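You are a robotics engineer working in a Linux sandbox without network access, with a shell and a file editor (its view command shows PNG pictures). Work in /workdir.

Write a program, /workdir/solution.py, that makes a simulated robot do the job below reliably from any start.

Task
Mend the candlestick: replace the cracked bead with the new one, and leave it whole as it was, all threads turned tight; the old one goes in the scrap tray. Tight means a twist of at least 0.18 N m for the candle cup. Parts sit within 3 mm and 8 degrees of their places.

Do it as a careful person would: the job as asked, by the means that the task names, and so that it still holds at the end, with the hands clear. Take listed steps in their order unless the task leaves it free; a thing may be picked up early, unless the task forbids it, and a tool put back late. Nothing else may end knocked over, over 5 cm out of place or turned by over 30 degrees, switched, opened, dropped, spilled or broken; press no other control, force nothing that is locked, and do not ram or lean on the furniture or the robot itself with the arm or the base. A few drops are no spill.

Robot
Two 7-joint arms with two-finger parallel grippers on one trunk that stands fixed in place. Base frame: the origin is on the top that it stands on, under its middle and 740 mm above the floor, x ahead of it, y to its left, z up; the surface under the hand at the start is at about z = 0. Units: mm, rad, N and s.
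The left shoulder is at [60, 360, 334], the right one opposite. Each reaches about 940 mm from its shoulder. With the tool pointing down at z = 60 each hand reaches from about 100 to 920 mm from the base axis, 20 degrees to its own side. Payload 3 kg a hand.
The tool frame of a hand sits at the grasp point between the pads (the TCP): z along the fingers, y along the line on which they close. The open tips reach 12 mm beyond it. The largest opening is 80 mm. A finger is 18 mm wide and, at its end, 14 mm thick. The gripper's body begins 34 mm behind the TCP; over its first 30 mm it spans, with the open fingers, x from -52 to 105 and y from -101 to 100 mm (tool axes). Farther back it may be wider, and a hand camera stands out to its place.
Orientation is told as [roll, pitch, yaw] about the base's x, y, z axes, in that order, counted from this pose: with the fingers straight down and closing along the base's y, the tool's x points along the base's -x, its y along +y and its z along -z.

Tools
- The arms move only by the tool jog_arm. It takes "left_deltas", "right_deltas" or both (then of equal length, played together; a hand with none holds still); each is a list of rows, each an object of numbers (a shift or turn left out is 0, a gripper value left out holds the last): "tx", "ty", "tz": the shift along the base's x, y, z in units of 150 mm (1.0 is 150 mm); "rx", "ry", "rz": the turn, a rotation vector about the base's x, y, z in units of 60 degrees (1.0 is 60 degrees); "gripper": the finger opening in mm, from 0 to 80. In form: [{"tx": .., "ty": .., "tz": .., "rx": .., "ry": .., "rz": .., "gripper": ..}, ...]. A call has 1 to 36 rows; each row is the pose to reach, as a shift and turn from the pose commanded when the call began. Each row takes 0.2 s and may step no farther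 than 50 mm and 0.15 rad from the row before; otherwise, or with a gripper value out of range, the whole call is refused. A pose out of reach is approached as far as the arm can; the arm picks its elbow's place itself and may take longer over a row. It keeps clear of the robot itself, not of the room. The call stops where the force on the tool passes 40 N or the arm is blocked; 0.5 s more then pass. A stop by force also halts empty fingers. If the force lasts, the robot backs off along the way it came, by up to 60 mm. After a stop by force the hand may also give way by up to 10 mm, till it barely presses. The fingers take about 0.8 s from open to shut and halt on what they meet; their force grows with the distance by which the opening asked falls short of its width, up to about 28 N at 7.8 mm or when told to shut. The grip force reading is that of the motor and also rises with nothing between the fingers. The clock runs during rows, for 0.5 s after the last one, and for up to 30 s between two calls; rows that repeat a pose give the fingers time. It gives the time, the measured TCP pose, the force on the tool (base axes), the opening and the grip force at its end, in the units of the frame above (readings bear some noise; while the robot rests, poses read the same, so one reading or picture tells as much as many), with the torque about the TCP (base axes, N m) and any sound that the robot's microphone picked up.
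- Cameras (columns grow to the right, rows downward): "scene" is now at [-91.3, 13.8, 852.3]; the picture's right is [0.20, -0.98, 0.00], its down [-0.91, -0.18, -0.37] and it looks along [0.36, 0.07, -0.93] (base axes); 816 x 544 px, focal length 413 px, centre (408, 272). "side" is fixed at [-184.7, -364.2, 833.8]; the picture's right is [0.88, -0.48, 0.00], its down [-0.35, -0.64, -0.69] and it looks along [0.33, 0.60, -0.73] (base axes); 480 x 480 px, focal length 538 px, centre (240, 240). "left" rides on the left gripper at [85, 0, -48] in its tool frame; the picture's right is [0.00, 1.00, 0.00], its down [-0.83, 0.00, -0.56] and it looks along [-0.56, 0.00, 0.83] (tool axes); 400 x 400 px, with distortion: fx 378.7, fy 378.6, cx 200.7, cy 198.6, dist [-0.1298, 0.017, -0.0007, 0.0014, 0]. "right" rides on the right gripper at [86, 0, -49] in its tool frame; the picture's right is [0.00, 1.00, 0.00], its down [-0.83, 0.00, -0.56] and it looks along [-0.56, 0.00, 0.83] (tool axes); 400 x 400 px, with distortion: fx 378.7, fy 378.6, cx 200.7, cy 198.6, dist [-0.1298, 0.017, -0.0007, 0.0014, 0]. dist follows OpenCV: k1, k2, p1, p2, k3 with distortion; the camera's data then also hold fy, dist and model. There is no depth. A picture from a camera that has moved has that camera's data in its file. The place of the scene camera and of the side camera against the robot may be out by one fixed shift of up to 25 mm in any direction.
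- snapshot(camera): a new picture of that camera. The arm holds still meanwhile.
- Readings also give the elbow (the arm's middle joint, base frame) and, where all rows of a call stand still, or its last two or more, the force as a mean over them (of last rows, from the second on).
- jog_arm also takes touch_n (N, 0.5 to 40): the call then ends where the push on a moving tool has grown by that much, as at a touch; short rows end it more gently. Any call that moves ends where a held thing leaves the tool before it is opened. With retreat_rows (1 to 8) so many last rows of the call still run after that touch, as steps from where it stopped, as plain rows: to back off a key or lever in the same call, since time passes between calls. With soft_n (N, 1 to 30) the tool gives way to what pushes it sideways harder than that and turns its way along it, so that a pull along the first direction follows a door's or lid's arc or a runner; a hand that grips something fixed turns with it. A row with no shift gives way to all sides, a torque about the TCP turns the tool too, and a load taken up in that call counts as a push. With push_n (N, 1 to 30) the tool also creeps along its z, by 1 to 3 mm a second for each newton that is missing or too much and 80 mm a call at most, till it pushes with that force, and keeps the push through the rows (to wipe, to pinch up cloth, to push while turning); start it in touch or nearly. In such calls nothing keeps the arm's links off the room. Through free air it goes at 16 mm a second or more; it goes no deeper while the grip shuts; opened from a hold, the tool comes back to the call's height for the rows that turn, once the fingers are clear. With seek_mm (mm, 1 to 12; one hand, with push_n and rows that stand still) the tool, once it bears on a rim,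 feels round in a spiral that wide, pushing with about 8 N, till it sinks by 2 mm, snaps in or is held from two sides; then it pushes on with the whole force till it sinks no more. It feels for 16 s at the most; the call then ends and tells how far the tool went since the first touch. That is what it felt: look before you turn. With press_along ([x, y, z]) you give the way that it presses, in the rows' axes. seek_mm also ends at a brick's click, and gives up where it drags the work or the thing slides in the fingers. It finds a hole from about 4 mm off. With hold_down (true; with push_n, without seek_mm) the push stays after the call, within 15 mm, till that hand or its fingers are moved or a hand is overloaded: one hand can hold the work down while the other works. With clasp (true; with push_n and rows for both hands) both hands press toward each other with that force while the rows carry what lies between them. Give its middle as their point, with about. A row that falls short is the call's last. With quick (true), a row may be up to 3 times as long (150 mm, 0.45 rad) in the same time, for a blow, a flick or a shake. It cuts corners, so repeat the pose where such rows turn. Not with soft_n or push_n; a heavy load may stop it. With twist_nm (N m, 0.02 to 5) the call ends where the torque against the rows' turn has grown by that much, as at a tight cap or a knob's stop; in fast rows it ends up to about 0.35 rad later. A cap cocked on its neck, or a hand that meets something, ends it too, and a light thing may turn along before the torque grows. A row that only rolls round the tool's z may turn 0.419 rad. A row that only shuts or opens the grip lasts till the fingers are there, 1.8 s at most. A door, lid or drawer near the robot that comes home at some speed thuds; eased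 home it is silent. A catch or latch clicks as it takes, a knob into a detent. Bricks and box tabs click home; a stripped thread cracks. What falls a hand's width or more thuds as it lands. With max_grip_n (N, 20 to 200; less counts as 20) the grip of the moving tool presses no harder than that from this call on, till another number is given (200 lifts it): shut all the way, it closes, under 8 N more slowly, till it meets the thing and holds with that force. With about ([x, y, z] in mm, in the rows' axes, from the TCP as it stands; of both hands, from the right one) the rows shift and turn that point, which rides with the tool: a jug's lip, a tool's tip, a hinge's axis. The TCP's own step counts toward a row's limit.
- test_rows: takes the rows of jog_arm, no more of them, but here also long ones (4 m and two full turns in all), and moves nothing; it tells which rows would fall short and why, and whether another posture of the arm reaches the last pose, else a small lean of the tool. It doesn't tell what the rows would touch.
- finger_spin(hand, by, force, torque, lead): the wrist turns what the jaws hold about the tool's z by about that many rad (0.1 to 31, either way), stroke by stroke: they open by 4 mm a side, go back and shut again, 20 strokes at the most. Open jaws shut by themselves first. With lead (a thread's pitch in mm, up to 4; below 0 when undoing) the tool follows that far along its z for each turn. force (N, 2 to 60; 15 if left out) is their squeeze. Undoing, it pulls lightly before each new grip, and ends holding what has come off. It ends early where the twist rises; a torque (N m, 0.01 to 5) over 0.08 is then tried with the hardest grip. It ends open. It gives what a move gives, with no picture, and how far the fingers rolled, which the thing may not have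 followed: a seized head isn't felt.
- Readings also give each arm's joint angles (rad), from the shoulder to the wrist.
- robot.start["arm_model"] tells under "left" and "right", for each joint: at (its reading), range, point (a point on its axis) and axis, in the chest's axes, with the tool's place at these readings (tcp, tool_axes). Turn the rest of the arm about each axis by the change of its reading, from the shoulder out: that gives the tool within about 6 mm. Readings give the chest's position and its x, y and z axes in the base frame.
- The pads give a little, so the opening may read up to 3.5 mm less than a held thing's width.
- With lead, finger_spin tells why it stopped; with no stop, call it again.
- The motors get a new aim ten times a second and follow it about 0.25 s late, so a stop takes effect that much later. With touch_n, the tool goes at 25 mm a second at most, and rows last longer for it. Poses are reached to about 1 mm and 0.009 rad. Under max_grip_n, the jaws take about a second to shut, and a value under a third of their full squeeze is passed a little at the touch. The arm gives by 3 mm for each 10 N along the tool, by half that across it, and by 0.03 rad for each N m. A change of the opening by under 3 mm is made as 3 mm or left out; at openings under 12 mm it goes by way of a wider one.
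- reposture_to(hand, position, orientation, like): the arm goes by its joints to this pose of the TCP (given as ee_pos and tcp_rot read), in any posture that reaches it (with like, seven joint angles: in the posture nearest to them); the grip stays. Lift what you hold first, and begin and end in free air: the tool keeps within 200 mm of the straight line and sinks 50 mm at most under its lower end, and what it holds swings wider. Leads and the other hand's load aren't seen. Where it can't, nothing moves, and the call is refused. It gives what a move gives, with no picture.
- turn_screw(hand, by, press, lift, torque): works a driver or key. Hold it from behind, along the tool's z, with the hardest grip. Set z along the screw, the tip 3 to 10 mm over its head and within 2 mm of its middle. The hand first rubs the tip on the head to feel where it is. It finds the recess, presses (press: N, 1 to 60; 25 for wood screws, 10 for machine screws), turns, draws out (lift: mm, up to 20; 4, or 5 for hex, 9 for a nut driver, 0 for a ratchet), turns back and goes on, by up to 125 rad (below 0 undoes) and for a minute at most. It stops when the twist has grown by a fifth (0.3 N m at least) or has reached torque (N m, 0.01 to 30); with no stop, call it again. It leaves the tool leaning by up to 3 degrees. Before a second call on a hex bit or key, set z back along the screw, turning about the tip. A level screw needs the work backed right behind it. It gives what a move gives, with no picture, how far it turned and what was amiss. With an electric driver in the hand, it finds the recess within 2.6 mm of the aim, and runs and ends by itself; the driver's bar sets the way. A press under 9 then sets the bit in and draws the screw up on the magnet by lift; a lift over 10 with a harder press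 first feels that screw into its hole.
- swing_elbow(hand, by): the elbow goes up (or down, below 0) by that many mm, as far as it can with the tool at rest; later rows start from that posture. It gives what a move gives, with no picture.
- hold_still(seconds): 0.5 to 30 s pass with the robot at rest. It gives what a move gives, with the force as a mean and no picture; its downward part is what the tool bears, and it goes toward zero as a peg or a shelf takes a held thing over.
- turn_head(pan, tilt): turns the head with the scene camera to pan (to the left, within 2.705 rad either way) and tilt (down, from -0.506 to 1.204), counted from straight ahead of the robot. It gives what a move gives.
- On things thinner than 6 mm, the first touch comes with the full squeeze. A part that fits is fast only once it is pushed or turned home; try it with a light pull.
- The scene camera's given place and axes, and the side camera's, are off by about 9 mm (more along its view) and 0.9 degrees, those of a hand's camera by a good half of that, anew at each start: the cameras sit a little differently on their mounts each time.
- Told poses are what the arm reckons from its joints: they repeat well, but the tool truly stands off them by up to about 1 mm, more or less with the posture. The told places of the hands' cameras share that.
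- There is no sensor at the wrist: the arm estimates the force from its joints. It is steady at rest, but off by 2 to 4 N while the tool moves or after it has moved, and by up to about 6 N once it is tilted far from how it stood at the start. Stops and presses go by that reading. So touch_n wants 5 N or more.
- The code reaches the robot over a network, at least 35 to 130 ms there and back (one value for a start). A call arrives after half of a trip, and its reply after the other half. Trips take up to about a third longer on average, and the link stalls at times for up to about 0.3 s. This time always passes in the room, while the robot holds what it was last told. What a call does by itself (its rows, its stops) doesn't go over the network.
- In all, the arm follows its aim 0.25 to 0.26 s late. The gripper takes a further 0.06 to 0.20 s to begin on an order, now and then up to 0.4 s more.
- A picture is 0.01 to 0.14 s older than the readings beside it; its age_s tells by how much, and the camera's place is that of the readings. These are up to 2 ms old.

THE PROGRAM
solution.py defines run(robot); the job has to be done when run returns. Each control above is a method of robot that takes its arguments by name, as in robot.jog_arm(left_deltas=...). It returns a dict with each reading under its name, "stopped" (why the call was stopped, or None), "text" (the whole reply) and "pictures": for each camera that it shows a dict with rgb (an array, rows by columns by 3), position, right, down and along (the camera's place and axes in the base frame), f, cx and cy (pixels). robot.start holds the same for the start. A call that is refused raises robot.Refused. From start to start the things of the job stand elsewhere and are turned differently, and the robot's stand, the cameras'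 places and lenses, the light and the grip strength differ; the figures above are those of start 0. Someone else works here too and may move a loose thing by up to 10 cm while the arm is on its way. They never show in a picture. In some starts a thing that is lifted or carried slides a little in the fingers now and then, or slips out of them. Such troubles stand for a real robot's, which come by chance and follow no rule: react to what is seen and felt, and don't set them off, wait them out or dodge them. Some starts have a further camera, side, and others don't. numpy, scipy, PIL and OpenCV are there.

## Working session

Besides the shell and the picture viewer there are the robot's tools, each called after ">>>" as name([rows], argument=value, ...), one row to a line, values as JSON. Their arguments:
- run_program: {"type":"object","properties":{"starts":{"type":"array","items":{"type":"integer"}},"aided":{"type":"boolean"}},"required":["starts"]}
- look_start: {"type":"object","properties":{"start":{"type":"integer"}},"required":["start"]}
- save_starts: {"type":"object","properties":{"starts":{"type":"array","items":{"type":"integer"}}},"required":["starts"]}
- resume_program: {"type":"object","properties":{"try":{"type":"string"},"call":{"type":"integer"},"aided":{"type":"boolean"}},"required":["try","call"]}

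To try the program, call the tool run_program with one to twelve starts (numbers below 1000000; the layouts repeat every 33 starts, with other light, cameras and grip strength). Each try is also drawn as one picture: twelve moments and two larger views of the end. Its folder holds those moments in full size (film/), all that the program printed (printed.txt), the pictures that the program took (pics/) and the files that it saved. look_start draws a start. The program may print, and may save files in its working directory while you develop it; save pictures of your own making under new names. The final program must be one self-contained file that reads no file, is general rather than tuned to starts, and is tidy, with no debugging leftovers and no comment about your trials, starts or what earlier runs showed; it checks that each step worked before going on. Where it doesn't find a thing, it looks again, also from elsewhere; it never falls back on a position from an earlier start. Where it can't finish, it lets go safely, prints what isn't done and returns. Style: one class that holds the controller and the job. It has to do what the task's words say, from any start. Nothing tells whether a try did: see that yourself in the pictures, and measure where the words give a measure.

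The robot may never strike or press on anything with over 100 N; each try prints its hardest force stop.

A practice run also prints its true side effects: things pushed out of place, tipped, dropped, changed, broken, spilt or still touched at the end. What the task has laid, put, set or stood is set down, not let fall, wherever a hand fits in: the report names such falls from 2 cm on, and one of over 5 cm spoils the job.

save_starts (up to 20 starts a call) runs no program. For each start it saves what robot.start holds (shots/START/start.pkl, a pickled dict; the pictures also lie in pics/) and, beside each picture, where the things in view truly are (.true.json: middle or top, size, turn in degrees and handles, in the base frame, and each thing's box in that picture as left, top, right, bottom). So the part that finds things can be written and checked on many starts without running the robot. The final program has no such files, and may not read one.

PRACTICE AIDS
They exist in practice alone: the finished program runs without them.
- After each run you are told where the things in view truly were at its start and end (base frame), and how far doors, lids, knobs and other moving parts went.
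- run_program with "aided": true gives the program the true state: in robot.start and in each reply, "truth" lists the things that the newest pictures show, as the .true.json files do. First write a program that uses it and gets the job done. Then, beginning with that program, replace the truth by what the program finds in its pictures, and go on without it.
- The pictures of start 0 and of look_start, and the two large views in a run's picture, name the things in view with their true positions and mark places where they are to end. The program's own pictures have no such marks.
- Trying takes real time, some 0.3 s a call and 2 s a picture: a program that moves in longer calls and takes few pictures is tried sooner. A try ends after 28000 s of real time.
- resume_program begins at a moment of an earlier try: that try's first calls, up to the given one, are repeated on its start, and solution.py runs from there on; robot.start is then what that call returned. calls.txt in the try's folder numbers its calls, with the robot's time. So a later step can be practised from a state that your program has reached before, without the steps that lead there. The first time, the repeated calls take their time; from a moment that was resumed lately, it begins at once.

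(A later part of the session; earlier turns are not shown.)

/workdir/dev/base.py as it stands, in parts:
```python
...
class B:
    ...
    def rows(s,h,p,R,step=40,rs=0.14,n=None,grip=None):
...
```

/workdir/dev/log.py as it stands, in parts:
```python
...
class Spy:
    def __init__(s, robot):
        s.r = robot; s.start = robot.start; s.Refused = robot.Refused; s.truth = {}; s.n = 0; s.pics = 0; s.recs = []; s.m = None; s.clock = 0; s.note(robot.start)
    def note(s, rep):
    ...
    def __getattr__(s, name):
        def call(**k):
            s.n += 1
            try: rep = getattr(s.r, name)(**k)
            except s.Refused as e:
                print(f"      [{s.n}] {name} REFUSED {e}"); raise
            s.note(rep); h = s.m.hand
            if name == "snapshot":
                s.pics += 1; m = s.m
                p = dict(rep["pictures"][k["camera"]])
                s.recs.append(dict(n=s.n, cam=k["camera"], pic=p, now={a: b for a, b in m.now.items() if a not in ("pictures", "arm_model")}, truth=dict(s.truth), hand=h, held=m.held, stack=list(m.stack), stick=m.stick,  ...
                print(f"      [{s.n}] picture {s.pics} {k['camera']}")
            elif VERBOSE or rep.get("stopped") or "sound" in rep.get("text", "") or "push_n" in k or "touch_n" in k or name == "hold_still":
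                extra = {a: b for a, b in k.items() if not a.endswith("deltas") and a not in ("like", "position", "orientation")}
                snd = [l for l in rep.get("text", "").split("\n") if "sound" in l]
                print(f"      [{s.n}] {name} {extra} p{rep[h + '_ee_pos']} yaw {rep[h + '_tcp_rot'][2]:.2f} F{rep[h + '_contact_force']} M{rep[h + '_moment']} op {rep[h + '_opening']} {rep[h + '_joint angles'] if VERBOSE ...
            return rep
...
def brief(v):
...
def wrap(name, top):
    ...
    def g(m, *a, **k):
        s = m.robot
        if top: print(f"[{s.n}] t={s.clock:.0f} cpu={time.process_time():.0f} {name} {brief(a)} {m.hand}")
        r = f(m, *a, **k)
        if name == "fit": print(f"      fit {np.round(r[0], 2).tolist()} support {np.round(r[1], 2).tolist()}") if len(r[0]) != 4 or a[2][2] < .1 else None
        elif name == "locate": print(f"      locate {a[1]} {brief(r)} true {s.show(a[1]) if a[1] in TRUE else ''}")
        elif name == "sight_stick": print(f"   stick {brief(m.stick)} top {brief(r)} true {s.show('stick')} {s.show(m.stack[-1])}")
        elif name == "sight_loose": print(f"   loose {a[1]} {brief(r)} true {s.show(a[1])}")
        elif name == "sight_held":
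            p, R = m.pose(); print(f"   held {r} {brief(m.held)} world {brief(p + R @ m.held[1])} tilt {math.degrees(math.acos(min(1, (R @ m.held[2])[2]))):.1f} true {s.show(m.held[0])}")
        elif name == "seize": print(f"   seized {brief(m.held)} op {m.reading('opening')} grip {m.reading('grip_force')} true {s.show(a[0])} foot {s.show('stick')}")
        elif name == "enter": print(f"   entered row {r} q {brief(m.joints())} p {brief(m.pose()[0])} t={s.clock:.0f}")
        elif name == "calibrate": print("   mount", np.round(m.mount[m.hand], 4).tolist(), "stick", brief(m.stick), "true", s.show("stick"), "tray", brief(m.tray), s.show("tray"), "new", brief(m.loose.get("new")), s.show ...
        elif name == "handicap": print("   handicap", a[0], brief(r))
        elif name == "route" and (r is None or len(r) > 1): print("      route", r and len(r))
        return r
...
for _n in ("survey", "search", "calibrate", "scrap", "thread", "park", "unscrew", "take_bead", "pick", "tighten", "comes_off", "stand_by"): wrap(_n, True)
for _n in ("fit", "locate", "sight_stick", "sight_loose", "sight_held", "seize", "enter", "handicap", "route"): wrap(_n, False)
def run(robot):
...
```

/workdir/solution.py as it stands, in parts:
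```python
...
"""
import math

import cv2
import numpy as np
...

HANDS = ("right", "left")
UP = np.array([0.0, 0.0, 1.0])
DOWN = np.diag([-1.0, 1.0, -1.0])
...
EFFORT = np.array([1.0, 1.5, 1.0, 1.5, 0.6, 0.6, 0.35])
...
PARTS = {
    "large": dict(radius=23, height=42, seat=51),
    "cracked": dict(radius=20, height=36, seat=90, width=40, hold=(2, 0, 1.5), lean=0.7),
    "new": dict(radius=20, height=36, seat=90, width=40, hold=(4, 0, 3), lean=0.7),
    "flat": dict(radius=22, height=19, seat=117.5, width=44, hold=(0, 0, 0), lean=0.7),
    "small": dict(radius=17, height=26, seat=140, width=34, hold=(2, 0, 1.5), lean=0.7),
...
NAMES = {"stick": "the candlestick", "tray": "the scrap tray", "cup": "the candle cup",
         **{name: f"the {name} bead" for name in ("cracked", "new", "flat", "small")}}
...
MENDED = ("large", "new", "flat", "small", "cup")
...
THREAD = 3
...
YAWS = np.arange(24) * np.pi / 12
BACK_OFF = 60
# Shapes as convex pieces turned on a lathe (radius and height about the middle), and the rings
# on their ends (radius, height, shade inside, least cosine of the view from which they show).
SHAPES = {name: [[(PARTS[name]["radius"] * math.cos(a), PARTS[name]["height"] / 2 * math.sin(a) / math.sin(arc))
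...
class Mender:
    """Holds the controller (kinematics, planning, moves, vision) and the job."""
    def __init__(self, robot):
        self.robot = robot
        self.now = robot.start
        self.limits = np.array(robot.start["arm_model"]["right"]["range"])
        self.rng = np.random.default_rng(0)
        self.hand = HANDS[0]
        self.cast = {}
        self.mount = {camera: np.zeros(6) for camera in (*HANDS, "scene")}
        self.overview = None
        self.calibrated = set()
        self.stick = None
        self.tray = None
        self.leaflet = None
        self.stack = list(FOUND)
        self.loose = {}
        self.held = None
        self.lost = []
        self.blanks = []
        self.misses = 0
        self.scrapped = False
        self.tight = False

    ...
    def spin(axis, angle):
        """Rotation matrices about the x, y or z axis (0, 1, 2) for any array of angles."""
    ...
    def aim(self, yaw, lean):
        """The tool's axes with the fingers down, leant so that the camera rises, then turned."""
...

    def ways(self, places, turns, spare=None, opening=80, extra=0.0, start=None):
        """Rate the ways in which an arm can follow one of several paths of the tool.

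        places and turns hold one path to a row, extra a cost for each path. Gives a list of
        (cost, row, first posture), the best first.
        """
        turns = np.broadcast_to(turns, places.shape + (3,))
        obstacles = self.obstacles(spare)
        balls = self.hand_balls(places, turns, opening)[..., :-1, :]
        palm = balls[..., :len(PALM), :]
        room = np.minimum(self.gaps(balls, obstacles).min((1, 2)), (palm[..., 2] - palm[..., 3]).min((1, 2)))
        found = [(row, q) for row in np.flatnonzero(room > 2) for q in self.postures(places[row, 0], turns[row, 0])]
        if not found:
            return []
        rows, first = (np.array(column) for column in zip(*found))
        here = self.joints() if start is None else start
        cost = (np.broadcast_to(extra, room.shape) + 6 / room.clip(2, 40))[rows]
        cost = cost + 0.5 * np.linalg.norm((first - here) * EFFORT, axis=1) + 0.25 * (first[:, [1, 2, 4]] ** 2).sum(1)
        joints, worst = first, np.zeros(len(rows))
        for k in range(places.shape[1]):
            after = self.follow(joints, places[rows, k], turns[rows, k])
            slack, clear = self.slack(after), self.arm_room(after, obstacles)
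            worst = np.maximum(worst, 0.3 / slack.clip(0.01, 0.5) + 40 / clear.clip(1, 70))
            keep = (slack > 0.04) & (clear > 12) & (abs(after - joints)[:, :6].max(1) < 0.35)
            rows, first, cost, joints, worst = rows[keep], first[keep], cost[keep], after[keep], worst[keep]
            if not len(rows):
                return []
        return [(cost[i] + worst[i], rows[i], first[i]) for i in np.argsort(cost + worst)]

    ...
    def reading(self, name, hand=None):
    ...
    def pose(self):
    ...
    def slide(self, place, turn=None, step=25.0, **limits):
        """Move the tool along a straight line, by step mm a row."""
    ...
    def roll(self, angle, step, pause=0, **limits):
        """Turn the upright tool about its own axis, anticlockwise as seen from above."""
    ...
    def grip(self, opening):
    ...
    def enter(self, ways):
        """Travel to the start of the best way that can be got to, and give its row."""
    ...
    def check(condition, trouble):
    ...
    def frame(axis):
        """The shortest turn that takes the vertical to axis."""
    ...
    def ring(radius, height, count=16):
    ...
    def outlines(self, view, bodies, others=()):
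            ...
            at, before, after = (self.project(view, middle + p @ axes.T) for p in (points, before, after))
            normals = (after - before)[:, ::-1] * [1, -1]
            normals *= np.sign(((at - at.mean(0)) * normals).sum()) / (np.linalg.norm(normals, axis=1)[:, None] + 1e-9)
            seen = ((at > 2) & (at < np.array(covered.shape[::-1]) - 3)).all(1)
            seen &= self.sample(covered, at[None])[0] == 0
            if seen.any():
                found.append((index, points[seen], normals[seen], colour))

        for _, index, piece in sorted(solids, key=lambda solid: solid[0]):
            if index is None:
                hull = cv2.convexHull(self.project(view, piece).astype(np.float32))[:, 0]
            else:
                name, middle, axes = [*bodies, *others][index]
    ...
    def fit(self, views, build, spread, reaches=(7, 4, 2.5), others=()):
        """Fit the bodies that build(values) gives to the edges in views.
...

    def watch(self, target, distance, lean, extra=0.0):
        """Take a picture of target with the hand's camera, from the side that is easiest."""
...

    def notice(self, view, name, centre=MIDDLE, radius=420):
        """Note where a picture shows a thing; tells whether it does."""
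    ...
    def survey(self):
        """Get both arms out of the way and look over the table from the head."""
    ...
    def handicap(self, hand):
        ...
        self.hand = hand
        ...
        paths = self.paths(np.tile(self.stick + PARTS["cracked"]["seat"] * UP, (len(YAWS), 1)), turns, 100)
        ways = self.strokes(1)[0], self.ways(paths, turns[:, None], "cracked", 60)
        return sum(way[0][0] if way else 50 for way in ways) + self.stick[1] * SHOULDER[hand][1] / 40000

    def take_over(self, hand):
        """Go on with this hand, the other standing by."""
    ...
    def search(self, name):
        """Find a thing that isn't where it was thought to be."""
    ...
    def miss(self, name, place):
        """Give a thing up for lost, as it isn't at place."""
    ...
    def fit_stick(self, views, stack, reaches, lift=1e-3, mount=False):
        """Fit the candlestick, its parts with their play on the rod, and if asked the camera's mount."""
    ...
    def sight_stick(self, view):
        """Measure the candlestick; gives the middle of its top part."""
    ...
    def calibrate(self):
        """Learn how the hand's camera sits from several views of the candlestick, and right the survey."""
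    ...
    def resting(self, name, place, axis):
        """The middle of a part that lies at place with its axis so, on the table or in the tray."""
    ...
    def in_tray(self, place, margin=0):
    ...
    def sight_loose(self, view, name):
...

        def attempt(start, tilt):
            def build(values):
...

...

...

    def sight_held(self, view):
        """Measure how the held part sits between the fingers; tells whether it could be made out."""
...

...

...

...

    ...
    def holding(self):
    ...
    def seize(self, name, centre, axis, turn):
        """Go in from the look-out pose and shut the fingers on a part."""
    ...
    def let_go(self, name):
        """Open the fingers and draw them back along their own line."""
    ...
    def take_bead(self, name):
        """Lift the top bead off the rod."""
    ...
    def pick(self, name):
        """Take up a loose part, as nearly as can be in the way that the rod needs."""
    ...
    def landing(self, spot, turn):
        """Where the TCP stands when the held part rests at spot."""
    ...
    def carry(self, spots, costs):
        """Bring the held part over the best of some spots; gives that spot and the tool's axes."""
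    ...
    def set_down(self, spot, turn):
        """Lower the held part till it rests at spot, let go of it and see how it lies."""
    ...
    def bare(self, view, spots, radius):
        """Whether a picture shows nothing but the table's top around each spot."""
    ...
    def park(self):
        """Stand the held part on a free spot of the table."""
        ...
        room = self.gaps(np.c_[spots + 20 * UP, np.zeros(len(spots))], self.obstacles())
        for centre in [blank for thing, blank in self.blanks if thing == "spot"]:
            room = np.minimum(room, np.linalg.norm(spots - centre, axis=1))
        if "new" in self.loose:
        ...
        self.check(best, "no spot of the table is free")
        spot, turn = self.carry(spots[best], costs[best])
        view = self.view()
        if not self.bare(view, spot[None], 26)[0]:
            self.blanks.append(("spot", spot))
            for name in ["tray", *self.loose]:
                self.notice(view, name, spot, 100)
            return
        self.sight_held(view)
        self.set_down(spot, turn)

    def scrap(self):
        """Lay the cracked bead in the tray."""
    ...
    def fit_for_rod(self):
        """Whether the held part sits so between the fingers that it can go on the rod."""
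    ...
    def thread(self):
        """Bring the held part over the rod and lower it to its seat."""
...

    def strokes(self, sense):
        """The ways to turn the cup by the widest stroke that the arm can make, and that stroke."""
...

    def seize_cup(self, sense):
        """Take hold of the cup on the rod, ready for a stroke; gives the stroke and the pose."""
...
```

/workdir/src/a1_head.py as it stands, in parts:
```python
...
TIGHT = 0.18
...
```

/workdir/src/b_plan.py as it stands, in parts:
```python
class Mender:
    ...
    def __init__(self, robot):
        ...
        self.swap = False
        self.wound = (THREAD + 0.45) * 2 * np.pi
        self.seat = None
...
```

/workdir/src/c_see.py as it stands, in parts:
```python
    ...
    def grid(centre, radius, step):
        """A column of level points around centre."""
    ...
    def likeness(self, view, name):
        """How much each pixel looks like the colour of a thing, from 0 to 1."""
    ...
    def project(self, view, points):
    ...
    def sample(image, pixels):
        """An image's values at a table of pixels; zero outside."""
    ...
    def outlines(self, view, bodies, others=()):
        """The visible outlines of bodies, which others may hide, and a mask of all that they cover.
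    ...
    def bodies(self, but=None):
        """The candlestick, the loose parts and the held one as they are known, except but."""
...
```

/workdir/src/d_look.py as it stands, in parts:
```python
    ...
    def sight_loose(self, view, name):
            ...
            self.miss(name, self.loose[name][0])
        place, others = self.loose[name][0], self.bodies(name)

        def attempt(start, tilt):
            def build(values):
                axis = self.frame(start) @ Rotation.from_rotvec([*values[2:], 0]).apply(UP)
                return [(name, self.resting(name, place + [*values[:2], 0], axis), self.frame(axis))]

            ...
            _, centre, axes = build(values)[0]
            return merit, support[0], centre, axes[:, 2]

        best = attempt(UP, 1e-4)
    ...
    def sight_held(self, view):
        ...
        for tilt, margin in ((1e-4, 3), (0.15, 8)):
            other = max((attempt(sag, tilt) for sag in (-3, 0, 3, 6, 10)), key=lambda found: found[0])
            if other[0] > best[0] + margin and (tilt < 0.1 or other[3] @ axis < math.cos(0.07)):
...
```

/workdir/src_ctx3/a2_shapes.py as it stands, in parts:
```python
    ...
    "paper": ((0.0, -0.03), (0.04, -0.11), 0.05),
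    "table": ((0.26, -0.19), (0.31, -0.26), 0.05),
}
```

View /workdir/view/m.png

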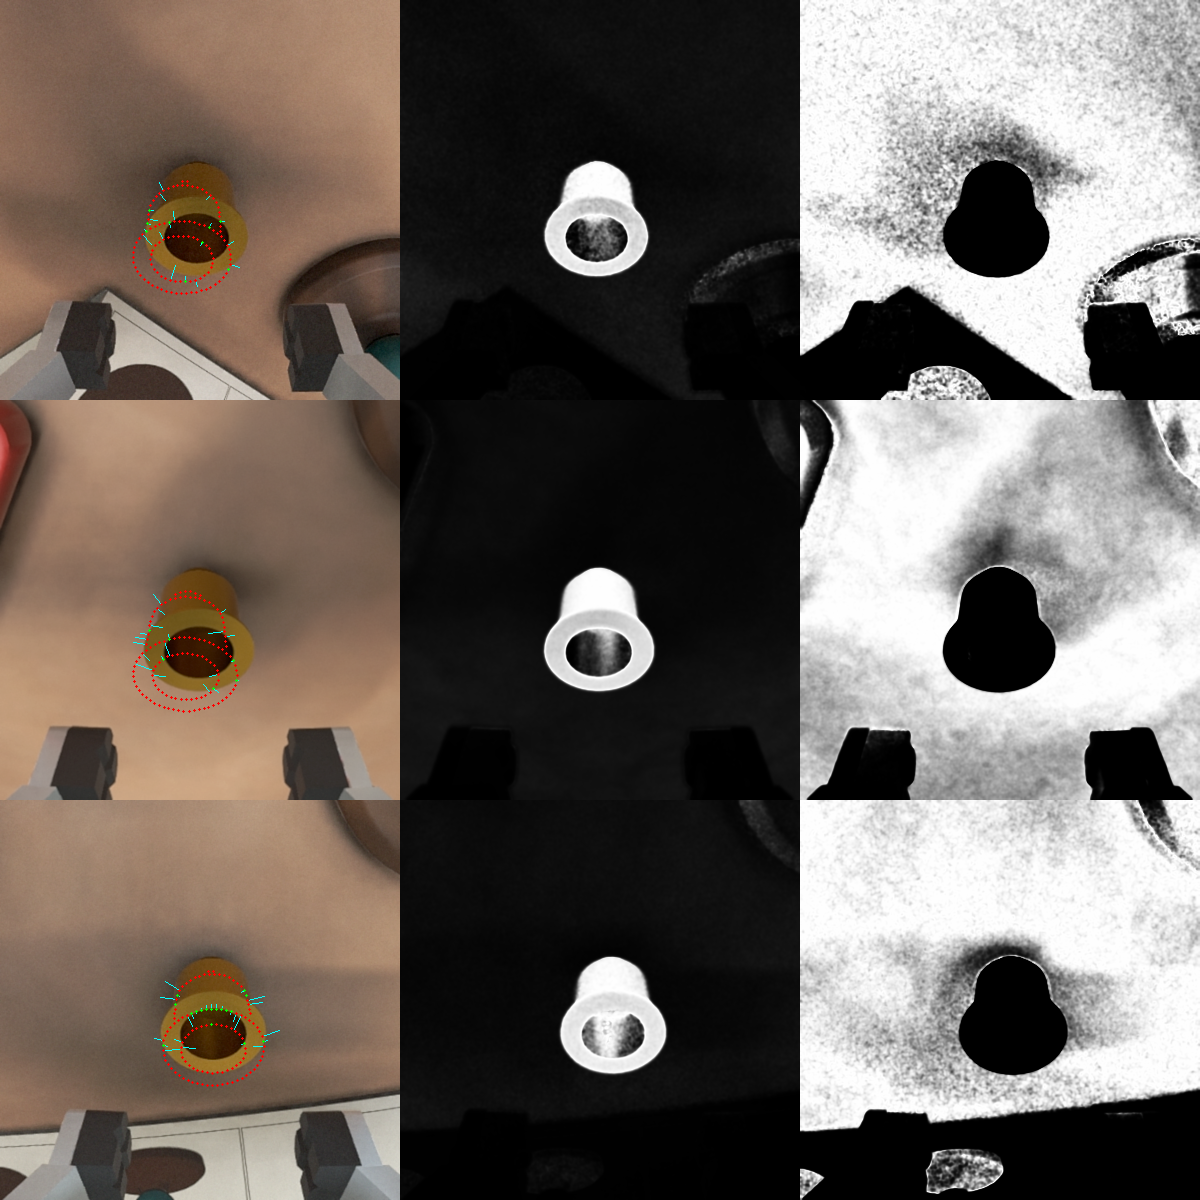

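```bash
cd /workdir && cat > dev/ed.py <<'E'
def sub(path, old, new):
    path={'A':'a1_head','S':'a2_shapes','B':'b_plan','C':'c_see','D':'d_look','E':'e_job'}[path]
    path=f'/workdir/src/{path}.py'
    s=open(path).read()
    assert s.count(old)==1, (path, s.count(old), old)
    open(path,'w').write(s.replace(old,new))
def between(path, a, b, new):
    path={'A':'a1_head','S':'a2_shapes','B':'b_plan','C':'c_see','D':'d_look','E':'e_job'}[path]
    path=f'/workdir/src/{path}.py'
    s=open(path).read(); i=s.index(a); j=s.index(b,i) if b else len(s)
    open(path,'w').write(s[:i]+new+s[j:])
E
cd dev && python3 - <<'E'
from ed import *
sub('S','"table": ((0.26, -0.19), (0.31, -0.26), 0.05),','"table": ((0.21, -0.15), (0.31, -0.26), 0.05),')
sub('D','''        place, others = self.loose[name][0], self.bodies(name)
''','''        place, others = self.loose[name][0], self.bodies(name)
        blob = self.likeness(view, name) * (self.outlines(view, [], others)[1] == 0) > 0.5
        for _ in range(3):
            places = self.grid(place, 27, 1.5)
            place = np.average(places[:, 0], 0, self.sample(blob.astype(np.float32), self.project(view, places))[:, 0] + 1e-3)
''')
sub('D','''            return merit, support[0], centre, axes[:, 2]
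''','''            return merit, support[0], centre, axes[:, 2]
''')
E
sed -i 's/print(run,k,.loose.,name,.score/print(run,k,"loose",name,'"'"'score/' t13.py; python3 t13.py 016_start0 016_start5 016_start22 | grep loose| cut -c5-; python3 t7.py | cut -c1-150
```

```text
start0 9 loose cup score 0.68 err [-0.6  1.2  0. ] tilt 0 0 0.2s
start0 12 loose small score 0.76 err [-0.7  0.9  0. ] tilt 0 0 0.2s
start0 15 loose flat score 0.79 err [-0.1  0.8 -0.5] tilt 0 0 0.1s
start0 19 loose cracked score 0.92 err [-0.1  0.6  0. ] tilt 0 0 0.2s
start0 20 loose new score 0.87 err [-0.3  0.1  0. ] tilt 0 0 0.1s
start0 21 loose new score 0.83 err [-0.6  0.   0. ] tilt 0 0 0.2s
start0 24 loose flat score 0.94 err [ 0.2  1.3 -0.5] tilt 0 0 0.2s
start0 27 loose small score 0.76 err [-0.9  1.   0. ] tilt 0 0 0.2s
start0 32 loose cup score 0.73 err [0.1 1.1 0. ] tilt 0 0 0.2s
start5 9 loose cup score 0.75 err [-0.  -1.4  0. ] tilt 0 0 0.2s
start5 12 loose small score 0.94 err [-0.6 -0.1  0. ] tilt 0 0 3.8s
start5 15 loose flat score 0.97 err [-0.2 -0.6 -0.5] tilt 0 0 0.2s
start5 18 loose cracked score 0.75 err [ 0.  -1.2  0. ] tilt 0 0 0.2s
start5 19 loose new score 0.89 err [-0.4 -0.7  0. ] tilt 0 0 0.2s
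start5 22 loose flat score 0.96 err [-0.2 -0.9 -0.5] tilt 0 0 0.2s
start5 25 loose small score 0.95 err [ 0.6 -0.2  0. ] tilt 0 0 0.2s
start5 26 loose small score 0.95 err [0. 0. 0.] tilt 0 0 0.2s
start5 31 loose cup score 0.75 err [-0.2 -1.   0. ] tilt 0 0 0.2s
start22 9 loose cup 0.865060659217152 the candle cup isn't where it was
start22 14 loose small score 0.88 err [-0.6  0.   0. ] tilt 0 0 0.2s
 0 S [-19.  -2.] 0.85 | B [-5.  3.] 0.98 | T [-6. -3.] -0 0.86 | L [ 0. -2.] 1 0.96 | false 0.39 0.19 0.69 [ 0.03 -0.04] 1.8
 1 S [21. 12.] 0.88 | B [1. 0.] 0.98 | T [-2. -1.] 0 0.94 | L [4. 1.] -1 0.93 | false 0.37 0.22 0.58 [ 0.02 -0.06] 1.7
 2 S [8. 0.] 0.83 | B [-1. -2.] 0.96 | T [-1.  3.] 1 0.65 | L [1. 1.] 0 0.94 | false 0.33 0.17 0.69 [0.01 0.  ] 1.6
 3 S [17. 14.] 0.89 | B [ 2. -0.] 0.97 | T [ 2. -1.] 1 0.90 | L [7. 2.] -0 0.89 | false 0.33 0.20 0.61 [-0.02 -0.  ] 1.7
 4 S [5. 4.] 0.96 | B [-7. -4.] 0.98 | T [-9. -6.] -1 0.85 | L [-1. -7.] 0 0.89 | false 0.32 0.22 0.62 [-0.02  0.01] 1.8
 5 S [ -3. -14.] 0.90 | B [3. 1.] 0.97 | T [ 1. -0.] 0 0.88 | L [ 8. -2.] -1 0.83 | false 0.30 0.21 0.63 [-0.03 -0.02] 1.7
 6 S [ 22. -12.] 0.92 | B [-1.  0.] 0.97 | T [-0. -1.] -1 0.82 | L [ 2. -7.] -0 0.94 | false 0.34 0.15 0.70 [ 0.02 -0.03] 1.6
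 7 S [-22.  -8.] 0.90 | B [ 1. -0.] 0.55 | T [ 1. -2.] 0 0.92 | L [-0.  1.] 0 0.94 | false 0.33 0.17 0.63 [ 0.01 -0.03] 1.7
 8 S [ -4. -23.] 0.85 | B [ 2. -2.] 0.86 | T [ 4. -2.] 0 0.89 | L [5. 2.] 1 0.96 | false 0.36 0.16 0.66 [ 0.   -0.02] 1.7
 9 S [-3.  9.] 0.96 | B [1. 4.] 0.88 | T [4. 9.] -0 0.88 | L [-3. -4.] -1 0.92 | false 0.35 0.13 0.65 [ 0.03 -0.  ] 1.7
10 S [-15.  14.] 0.93 | B [ 4. -1.] 0.86 | T [ 6. -2.] 1 0.81 | L [ 2. -3.] 1 0.93 | false 0.32 0.17 0.65 [ 0.   -0.01] 1.7
11 S [-2. 22.] 0.94 | B [4. 3.] 0.99 | T [3. 2.] -0 0.89 | L [5. 1.] -0 0.98 | false 0.35 0.17 0.72 [-0.02  0.01] 1.8
12 S [-1.  7.] 0.96 | B [ 3. -0.] 0.97 | T [4. 1.] 0 0.92 | L [4. 2.] 0 0.97 | false 0.34 0.15 0.71 [ 0.01 -0.01] 1.7
13 S [-8. -3.] 0.96 | B [6. 6.] 0.92 | T [12.  6.] 1 0.86 | L [ 5. 18.] 3 0.93 | false 0.42 0.19 0.69 [-0.01  0.04] 1.7
14 S [21. -9.] 0.89 | B [1. 5.] 0.98 | T [-5.  3.] -2 0.87 | L [-0. -4.] -1 0.95 | false 0.32 0.14 0.72 [-0.02  0.01] 1.7
15 S [  1. -17.] 0.86 | B [ 7. -3.] 0.91 | T [ 6. -5.] 0 0.91 | L none 0.19 | false 0.33 0.22 0.33 [-0.03  0.01] 1.6
16 S [23. -9.] 0.84 | B [ 9. -1.] 0.95 | T [ 8. -3.] 0 0.77 | L [11. -4.] 1 0.94 | false 0.40 0.12 0.72 [-0.01  0.03] 1.6
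17 S [-28. -11.] 0.85 | B [-3. -1.] 0.98 | T [-4. -2.] -0 0.91 | L [ 3. -4.] -1 0.96 | false 0.33 0.16 0.62 [ 0.01 -0.01] 1.6
18 S [5. 4.] 0.89 | B [4. 1.] 0.98 | T [ 7. -0.] 0 0.84 | L [6. 1.] 0 0.85 | false 0.32 0.20 0.55 [-0.01 -0.03] 1.7
19 S [-3. 23.] 0.56 | B [ 3. -3.] 0.93 | T [2. 4.] 0 0.79 | L none 0.18 | false 0.24 0.20 0.31 [-0.04 -0.01] 1.8
20 S [ -9. -11.] 0.81 | B [-1.  3.] 0.99 | T [-0. -1.] 0 0.91 | L [ 1. -3.] -0 0.93 | false 0.37 0.17 0.64 [ 0.01 -0.05] 1.8
21 S [24.  6.] 0.96 | B [ 0. -0.] 0.93 | T [-1.  0.] -1 0.87 | L [ 1. -2.] -1 0.95 | false 0.38 0.14 0.64 [-0.02  0.06] 1.7
22 S [-26. -28.] 0.95 | B [ 1. -0.] 0.96 | T [ 0. -1.] 0 0.84 | L [-0.  1.] 1 0.98 | false 0.35 0.13 0.71 [-0.01 -0.02] 1.7
23 S [19.  6.] 0.89 | B [-0.  1.] 0.98 | T [-2.  1.] -1 0.85 | L [ 5. -1.] 0 0.90 | false 0.33 0.17 0.68 [-0.02 -0.01] 1.8
24 S [-11.  12.] 0.84 | B [1. 2.] 0.98 | T [6. 2.] 1 0.91 | L [4. 5.] 0 0.97 | false 0.32 0.17 0.65 [0.01 0.01] 1.7
25 S [23. 18.] 0.90 | B [0. 2.] 0.93 | T [0. 1.] -1 0.77 | L [ 6. -2.] -1 0.94 | false 0.33 0.13 0.71 [-0.   -0.02] 1.6
26 S [ 1. -2.] 0.94 | B [ 2. -1.] 0.97 | T [ 2. -0.] 0 0.87 | L [7. 1.] 0 0.95 | false 0.34 0.17 0.64 [ 0.01 -0.03] 1.6
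27 S [-2. -6.] 0.69 | B [2. 0.] 0.91 | T [1. 2.] 0 0.87 | L none 0.32 | false 0.34 0.13 0.26 [-0.02  0.03] 1.6
28 S [-23. -17.] 0.95 | B [2. 3.] 0.97 | T [1. 2.] -1 0.80 | L [4. 0.] -0 0.97 | false 0.34 0.12 0.67 [ 0.   -0.03] 1.6
29 S [ 8. -3.] 0.83 | B [ 3. -1.] 0.98 | T [ 2. -4.] 0 0.86 | L [4. 2.] 1 0.96 | false 0.35 0.17 0.75 [-0.03  0.04] 1.6
30 S [-18.  17.] 0.94 | B [-0. -1.] 0.96 | T [-1.  0.] 0 0.90 | L [0. 4.] 0 0.97 | false 0.33 0.18 0.69 [ 0.04 -0.03] 1.7
31 S [13. -8.] 0.88 | B [6. 0.] 0.98 | T [ 3. -3.] -0 0.79 | L [10. -2.] -1 0.96 | false 0.33 0.16 0.72 [ 0.04 -0.03] 1.7
32 S [-11.   3.] 0.97 | B [ 3. -1.] 0.98 | T [ 1. -2.] 0 0.91 | L [ 4. -6.] 1 0.95 | false 0.34 0.16 0.66 [-0.    0.04] 1.6
33 S [ 9. 16.] 0.89 | B [ 1. -1.] 0.97 | T [ 4. -4.] 1 0.83 | L [ 6. -1.] 1 0.93 | false 0.32 0.18 0.65 [ 0.01 -0.02] 1.7
34 S [-12.   8.] 0.94 | B [1. 2.] 0.98 | T [2. 1.] 1 0.95 | L [3. 4.] 0 0.94 | false 0.36 0.20 0.64 [-0.02 -0.01] 1.7
35 S [ 7. 13.] 0.71 | B [12. -2.] 0.98 | T [ 7. -5.] 0 0.68 | L [13. -3.] -1 0.95 | false 0.35 0.20 0.64 [-0.03  0.03] 1.9
36 S [-27.  21.] 0.95 | B [4. 0.] 0.96 | T [ 5. -3.] 1 0.91 | L [1. 4.] 1 0.95 | false 0.34 0.17 0.68 [-0.    0.01] 1.7
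37 S [ -1. -23.] 0.98 | B [ 1. -1.] 0.98 | T [ 2. -2.] 0 0.88 | L [ 2. -1.] 1 0.94 | false 0.36 0.18 0.64 [-0.04  0.01] 1.7
38 S [ -6. -10.] 0.91 | B [1. 3.] 0.99 | T [-2.  1.] 0 0.93 | L [ 6. -2.] -1 0.93 | false 0.35 0.20 0.65 [ 0.04 -0.06] 1.8
39 S [  2. -12.] 0.92 | B [-9. -3.] 0.99 | T [-5. -8.] -1 0.79 | L [ 0. -3.] 1 0.95 | false 0.36 0.16 0.68 [ 0.02 -0.  ] 1.6
```

```bash
cd /workdir/dev && python3 - <<'E'
from ed import *
between('D','        def attempt(start, tilt):','    def sight_held','''        def attempt(shift, start, tilt):
            def build(values):
                axis = self.frame(start) @ Rotation.from_rotvec([*values[2:], 0]).apply(UP)
                return [(name, self.resting(name, place + shift + [*values[:2], 0], axis), self.frame(axis))]

            values, support, merit = self.fit([view], build, np.array([8, 8, tilt, tilt]), (16, 9, 5, 2.5), others)
            _, centre, axes = build(values)[0]
            return merit, support[0], centre, axes[:, 2]

        best = max((attempt(shift, UP, 1e-4) for shift in (0 * UP, *self.ring(5, 0, 5))), key=first)
        if best[1] < 0.8:
            starts = [self.spin(2, yaw) @ self.spin(1, tilt) @ UP for yaw in YAWS[::2] for tilt in (0.5, 0.95, 1.5)]
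            tilted = max((attempt(0, start, 0.3) for start in starts), key=first)
            best = tilted if tilted[0] > best[0] + 5 and tilted[3][2] < 0.98 else best
        if best[1] < 0.45:
            self.miss(name, place)
        self.loose[name] = best[2:]
        return best[2:]

''')
sub('D','other = max((attempt(sag, tilt) for sag in (-3, 0, 3, 6, 10)), key=lambda found: found[0])','other = max((attempt(sag, tilt) for sag in (-3, 0, 3, 6, 10)), key=first)')
sub('A','import math\n','import math\nfrom operator import itemgetter\n')
sub('A','HANDS = ("right", "left")\n','first = itemgetter(0)\n\nHANDS = ("right", "left")\n')
sub('C','sorted(solids, key=lambda solid: solid[0])','sorted(solids, key=first)')
sub('B','rows, first = (np.array','rows, begin = (np.array')
sub('B','''        cost = cost + 0.5 * np.linalg.norm((first - here) * EFFORT, axis=1) + 0.25 * (first[:, [1, 2, 4]] ** 2).sum(1)
        joints, worst = first, np.zeros(len(rows))''','''        cost = cost + 0.5 * np.linalg.norm((begin - here) * EFFORT, axis=1) + 0.25 * (begin[:, [1, 2, 4]] ** 2).sum(1)
        joints, worst = begin, np.zeros(len(rows))''')
sub('B','rows, first, cost, joints, worst = rows[keep], first[keep],','rows, begin, cost, joints, worst = rows[keep], begin[keep],')
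sub('B','rows[i], first[i]) for i','rows[i], begin[i]) for i')
sub('B','extra=0.0, start=None):','extra=0.0):')
sub('B','here = self.joints() if start is None else start','here = self.joints()')

# parking
sub('E','''        spot, turn = self.carry(spots[best], costs[best])
        view = self.view()
        if not self.bare(view, spot[None], 26)[0]:
            self.blanks.append(("spot", spot))
            for name in ["tray", *self.loose]:
                self.notice(view, name, spot, 100)
            return
        self.sight_held(view)
        self.set_down(spot, turn)
''','''        spot, turn = self.carry(spots[best], costs[best])
        view = self.view()
        self.shunned.append(spot)
        if self.bare(view, spot[None], 26)[0]:
            self.sight_held(view)
            self.set_down(spot, turn)
            self.shunned.pop()
        else:
            for name in ["tray", *self.loose]:
                self.notice(view, name, spot, 100)
''')
sub('E','''        for centre in [blank for thing, blank in self.blanks if thing == "spot"]:
''','''        for centre in self.shunned:
''')
sub('B','''        self.blanks = []
''','''        self.blanks = []
        self.shunned = []
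''')
between('E','    def seize_cup(self, sense):',None,'''    def stroke(self, angle, step):
        """Take the cup and turn it by angle, or as far as the arm can, pressing the foot to the table.

        Gives the cup's height before the stroke, or None where the candlestick had been moved.
        """
        planned, (ways, span) = self.stick, self.strokes(angle)
        turn = self.aim(YAWS[self.enter(ways)], 0.0)
        centre = self.sight_stick(self.view())
        if np.linalg.norm(self.stick - planned) > 6:
            return None
        self.seize("cup", centre, UP, turn)
        self.held = None
        if self.roll(span, step, 4, push_n=float(np.clip(0.42 * self.reading("grip_force"), 10, 14))):
            self.let_go("cup")
            raise RuntimeError("the stroke on the cup was stopped")
        self.wound -= span
        return centre[2]

    def unscrew(self):
        """Turn the cup back by a stroke, and lift it off once its thread should have run out."""
        height = self.stroke(np.pi, 0.3) if self.seat else self.stroke(0.9, 0.08)
        if height is None:
            return
        self.seat = self.seat or height
        if self.wound > -1:
            self.let_go("cup")
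        elif not self.comes_off():
            self.let_go("cup")
            self.wound = np.pi
            raise RuntimeError("the cup is still on its thread")

    def comes_off(self):
        """Lift the cup a little and see whether the candlestick stays behind; if so, lift it clear."""
        start, turn = self.pose()
        for _ in range(2):
            self.slide(start + 12 * UP, turn, 3)
        self.held = "cup", np.array(PARTS["cup"]["hold"], float), UP @ turn
        view, standing = self.view(), self.stick
        merits = []
        for self.stick in (standing + 10 * UP, standing):
            merits.append(self.fit_stick([view], self.stack[:-1], (7, 4, 2.5))[1][:-1].sum())
        if merits[0] > merits[1]:
            self.slide(start, turn, 2, touch_n=10)
            return False
        self.stack.pop()
        self.wound = 0.0
        self.slide(start + 30 * UP, turn, 8)
        return True

    def tighten(self):
        """Screw the cup on by a stroke, short and slow near its seat, and measure the twist."""
        left = THREAD * 2 * np.pi - self.wound
        height = self.stroke(-min(left, np.pi), 0.3) if left > 0.5 else self.stroke(-0.45, 0.06)
        if height is None:
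            return
        loaded = self.reading("moment")[2]
        self.grip(PARTS["cup"]["width"] + 14)
        twist = loaded - self.reading("moment")[2]
        self.let_go("cup")
        if left <= 0.5 and height > self.seat + 1.5 and twist < TIGHT:
            self.wound -= np.pi
        elif left <= 0.5 and twist > TIGHT:
            self.twists.append(twist)
        if len(self.twists) >= 3:
            self.twists.pop(0)
            self.check(self.sight_stick(self.view())[2] < self.seat + 1.5, "the cup isn't down on its seat")
            self.tight = True

    # ------------------------------------------------------------------ the job

    def next_step(self):
        """Do what the state of the work calls for."""
        if self.held and not self.holding():
            self.lost.insert(0, self.held[0])
            self.held = None
        if "cracked" in self.loose:
            self.scrapped = self.in_tray(self.loose["cracked"][0], 15)
        due = MENDED[len(self.stack)] if self.scrapped and len(self.stack) < len(MENDED) else None
        if self.overview is None:
            self.survey()
        elif self.swap and self.held:
            self.park()
        elif self.swap:
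            self.swap = False
            self.take_over(HANDS[1 - HANDS.index(self.hand)])
        elif "stick" in self.lost:
            self.search("stick")
        elif self.hand not in self.calibrated:
            self.calibrate()
        elif self.lost:
            self.search(self.lost[0])
        elif self.held and self.held[0] == "cracked":
            self.scrap()
        elif self.held and self.held[0] == due and self.fit_for_rod():
            self.thread()
        elif self.held:
            self.park()
        elif "cracked" in self.stack and self.stack[-1] == "cup":
            self.unscrew()
        elif "cracked" in self.stack:
            self.take_bead(self.stack[-1])
        elif not self.scrapped:
            self.pick("cracked")
        elif due:
            self.pick(due)
        else:
            self.tighten()

    def attempt(self, step):
        """Run a step; tells whether it went without trouble."""
        try:
            step()
        except (RuntimeError, LookupError, self.robot.Refused) as trouble:
            print(f"Trouble: {trouble}.")
            self.swap = self.swap or isinstance(trouble, LookupError)
            return False
        return True

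    def lay_aside(self):
        """Lower the held part straight down till it touches something, and let go of it."""
        place, turn = self.pose()
        self.slide(self.landing(place * [1, 1, 0], turn) * UP + place * [1, 1, 0], turn, touch_n=8)
        self.let_go(self.held[0])

    def run(self):
        troubles = 0
        for _ in range(MOST_STEPS):
            if self.tight or troubles >= MOST_TROUBLES:
                break
            troubles += not self.attempt(self.next_step)
        for step in (self.park, self.park, self.lay_aside):
            if self.held and self.holding():
                self.attempt(step)
        self.held = None
        self.attempt(self.stand_by)
        undone = [f"{NAMES[name]} isn't on the rod" for name in MENDED if name not in self.stack]
        undone += ["the cracked bead isn't in the tray"] * (not self.scrapped) + ["the cup isn't tight"] * (not self.tight)
        print(f"Not done: {'; '.join(undone)}." if undone else "The candlestick is mended.")


def run(robot):
    Mender(robot).run()
''')
between('E','    def strokes(self, sense):','    def stroke(self','''    def strokes(self, angle):
        """The ways to turn the cup by angle, or by as much of it as the arm can, and that much."""
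        place = self.stick + (PARTS["cup"]["seat"] + PARTS["cup"]["hold"][2]) * UP
        for span in angle * np.array([1, 2 / 3, 1 / 3]):
            angles = np.r_[0, 0, np.linspace(0, span, math.ceil(abs(span) / 0.4) + 1)]
            heights = np.r_[BACK_OFF, BACK_OFF / 2, angles[2:] * 0]
            paths = np.tile(place + heights[:, None] * UP, (len(YAWS), 1, 1))
            ways = self.ways(paths, self.aim(YAWS[:, None] + angles, 0.0), "cup", 50, 3 * abs(angle - span))
            if ways:
                break
        return ways, span

''')
sub('D','self.strokes(1)[0]','self.strokes(np.pi)[0]')
sub('B','self.wound = (THREAD + 0.45) * 2 * np.pi','self.wound = THREAD * 2 * np.pi + 0.7')
sub('A','BACK_OFF = 60\n','BACK_OFF = 60\nMOST_STEPS, MOST_TROUBLES = 200, 20\n')
E
python3 - <<'E'
s=open('/workdir/dev/log.py').read()
s=s.replace('''        elif name == "handicap":''','''        elif name == "settle": print(f"   settle {r} {[np.round(x, 2).tolist() for x in m.trail]}") if len(m.trail) > 2 or not r else None
        elif name == "tighten": print(f"   wound {m.wound:.2f} twists {brief(m.twists)} M {s.ms[-3:]} rel {(s.truth['candle cup']['yaw'] - s.truth['candlestick foot']['yaw']) % 360 if s.truth else ''}")
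        elif name == "handicap":''')
s=s.replace('''        r = f(m, *a, **k)
''','''        if name == "settle": m.trail = []
        r = f(m, *a, **k)
        if name == "slide" and hasattr(m, "trail"): m.trail.append(np.r_[m.pose()[0] - a[0], 60 * Rotation.from_matrix(m.pose()[1] @ a[1].T).magnitude() if len(a) > 1 else 0])
''')
s=s.replace('"handicap", "route"): wrap','"handicap", "route", "settle", "slide"): wrap')
s=s.replace("s.note(rep); h = s.m.hand","s.note(rep); h = s.m.hand; s.ms.append(rep.get(h + '_moment', [0, 0, 0])[2])").replace("s.recs = [];","s.recs = []; s.ms = [];")
s=s.replace('''print(f"      fit {np.round(r[0], 2).tolist()} support {np.round(r[1], 2).tolist()}") if len(r[0]) != 4 or a[2][2] < .1 else None''','''print(f"      fit {np.round(r[0], 2).tolist()} support {np.round(r[1], 2).tolist()}") if len(r[0]) > 5 else None''')
open('/workdir/dev/log.py','w').write(s)
E
python3 t13.py 016_start22 | grep loose; cd ..; cat src/*.py dev/log.py > solution.py; python3 -c "import ast;ast.parse(open('solution.py').read())"
```

```text
016_start22 9 loose cup score 0.87 err [-0.3  0.8  0. ] tilt 0 0 0.8s
016_start22 14 loose small score 0.88 err [-0.6  0.   0. ] tilt 0 0 0.6s
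```

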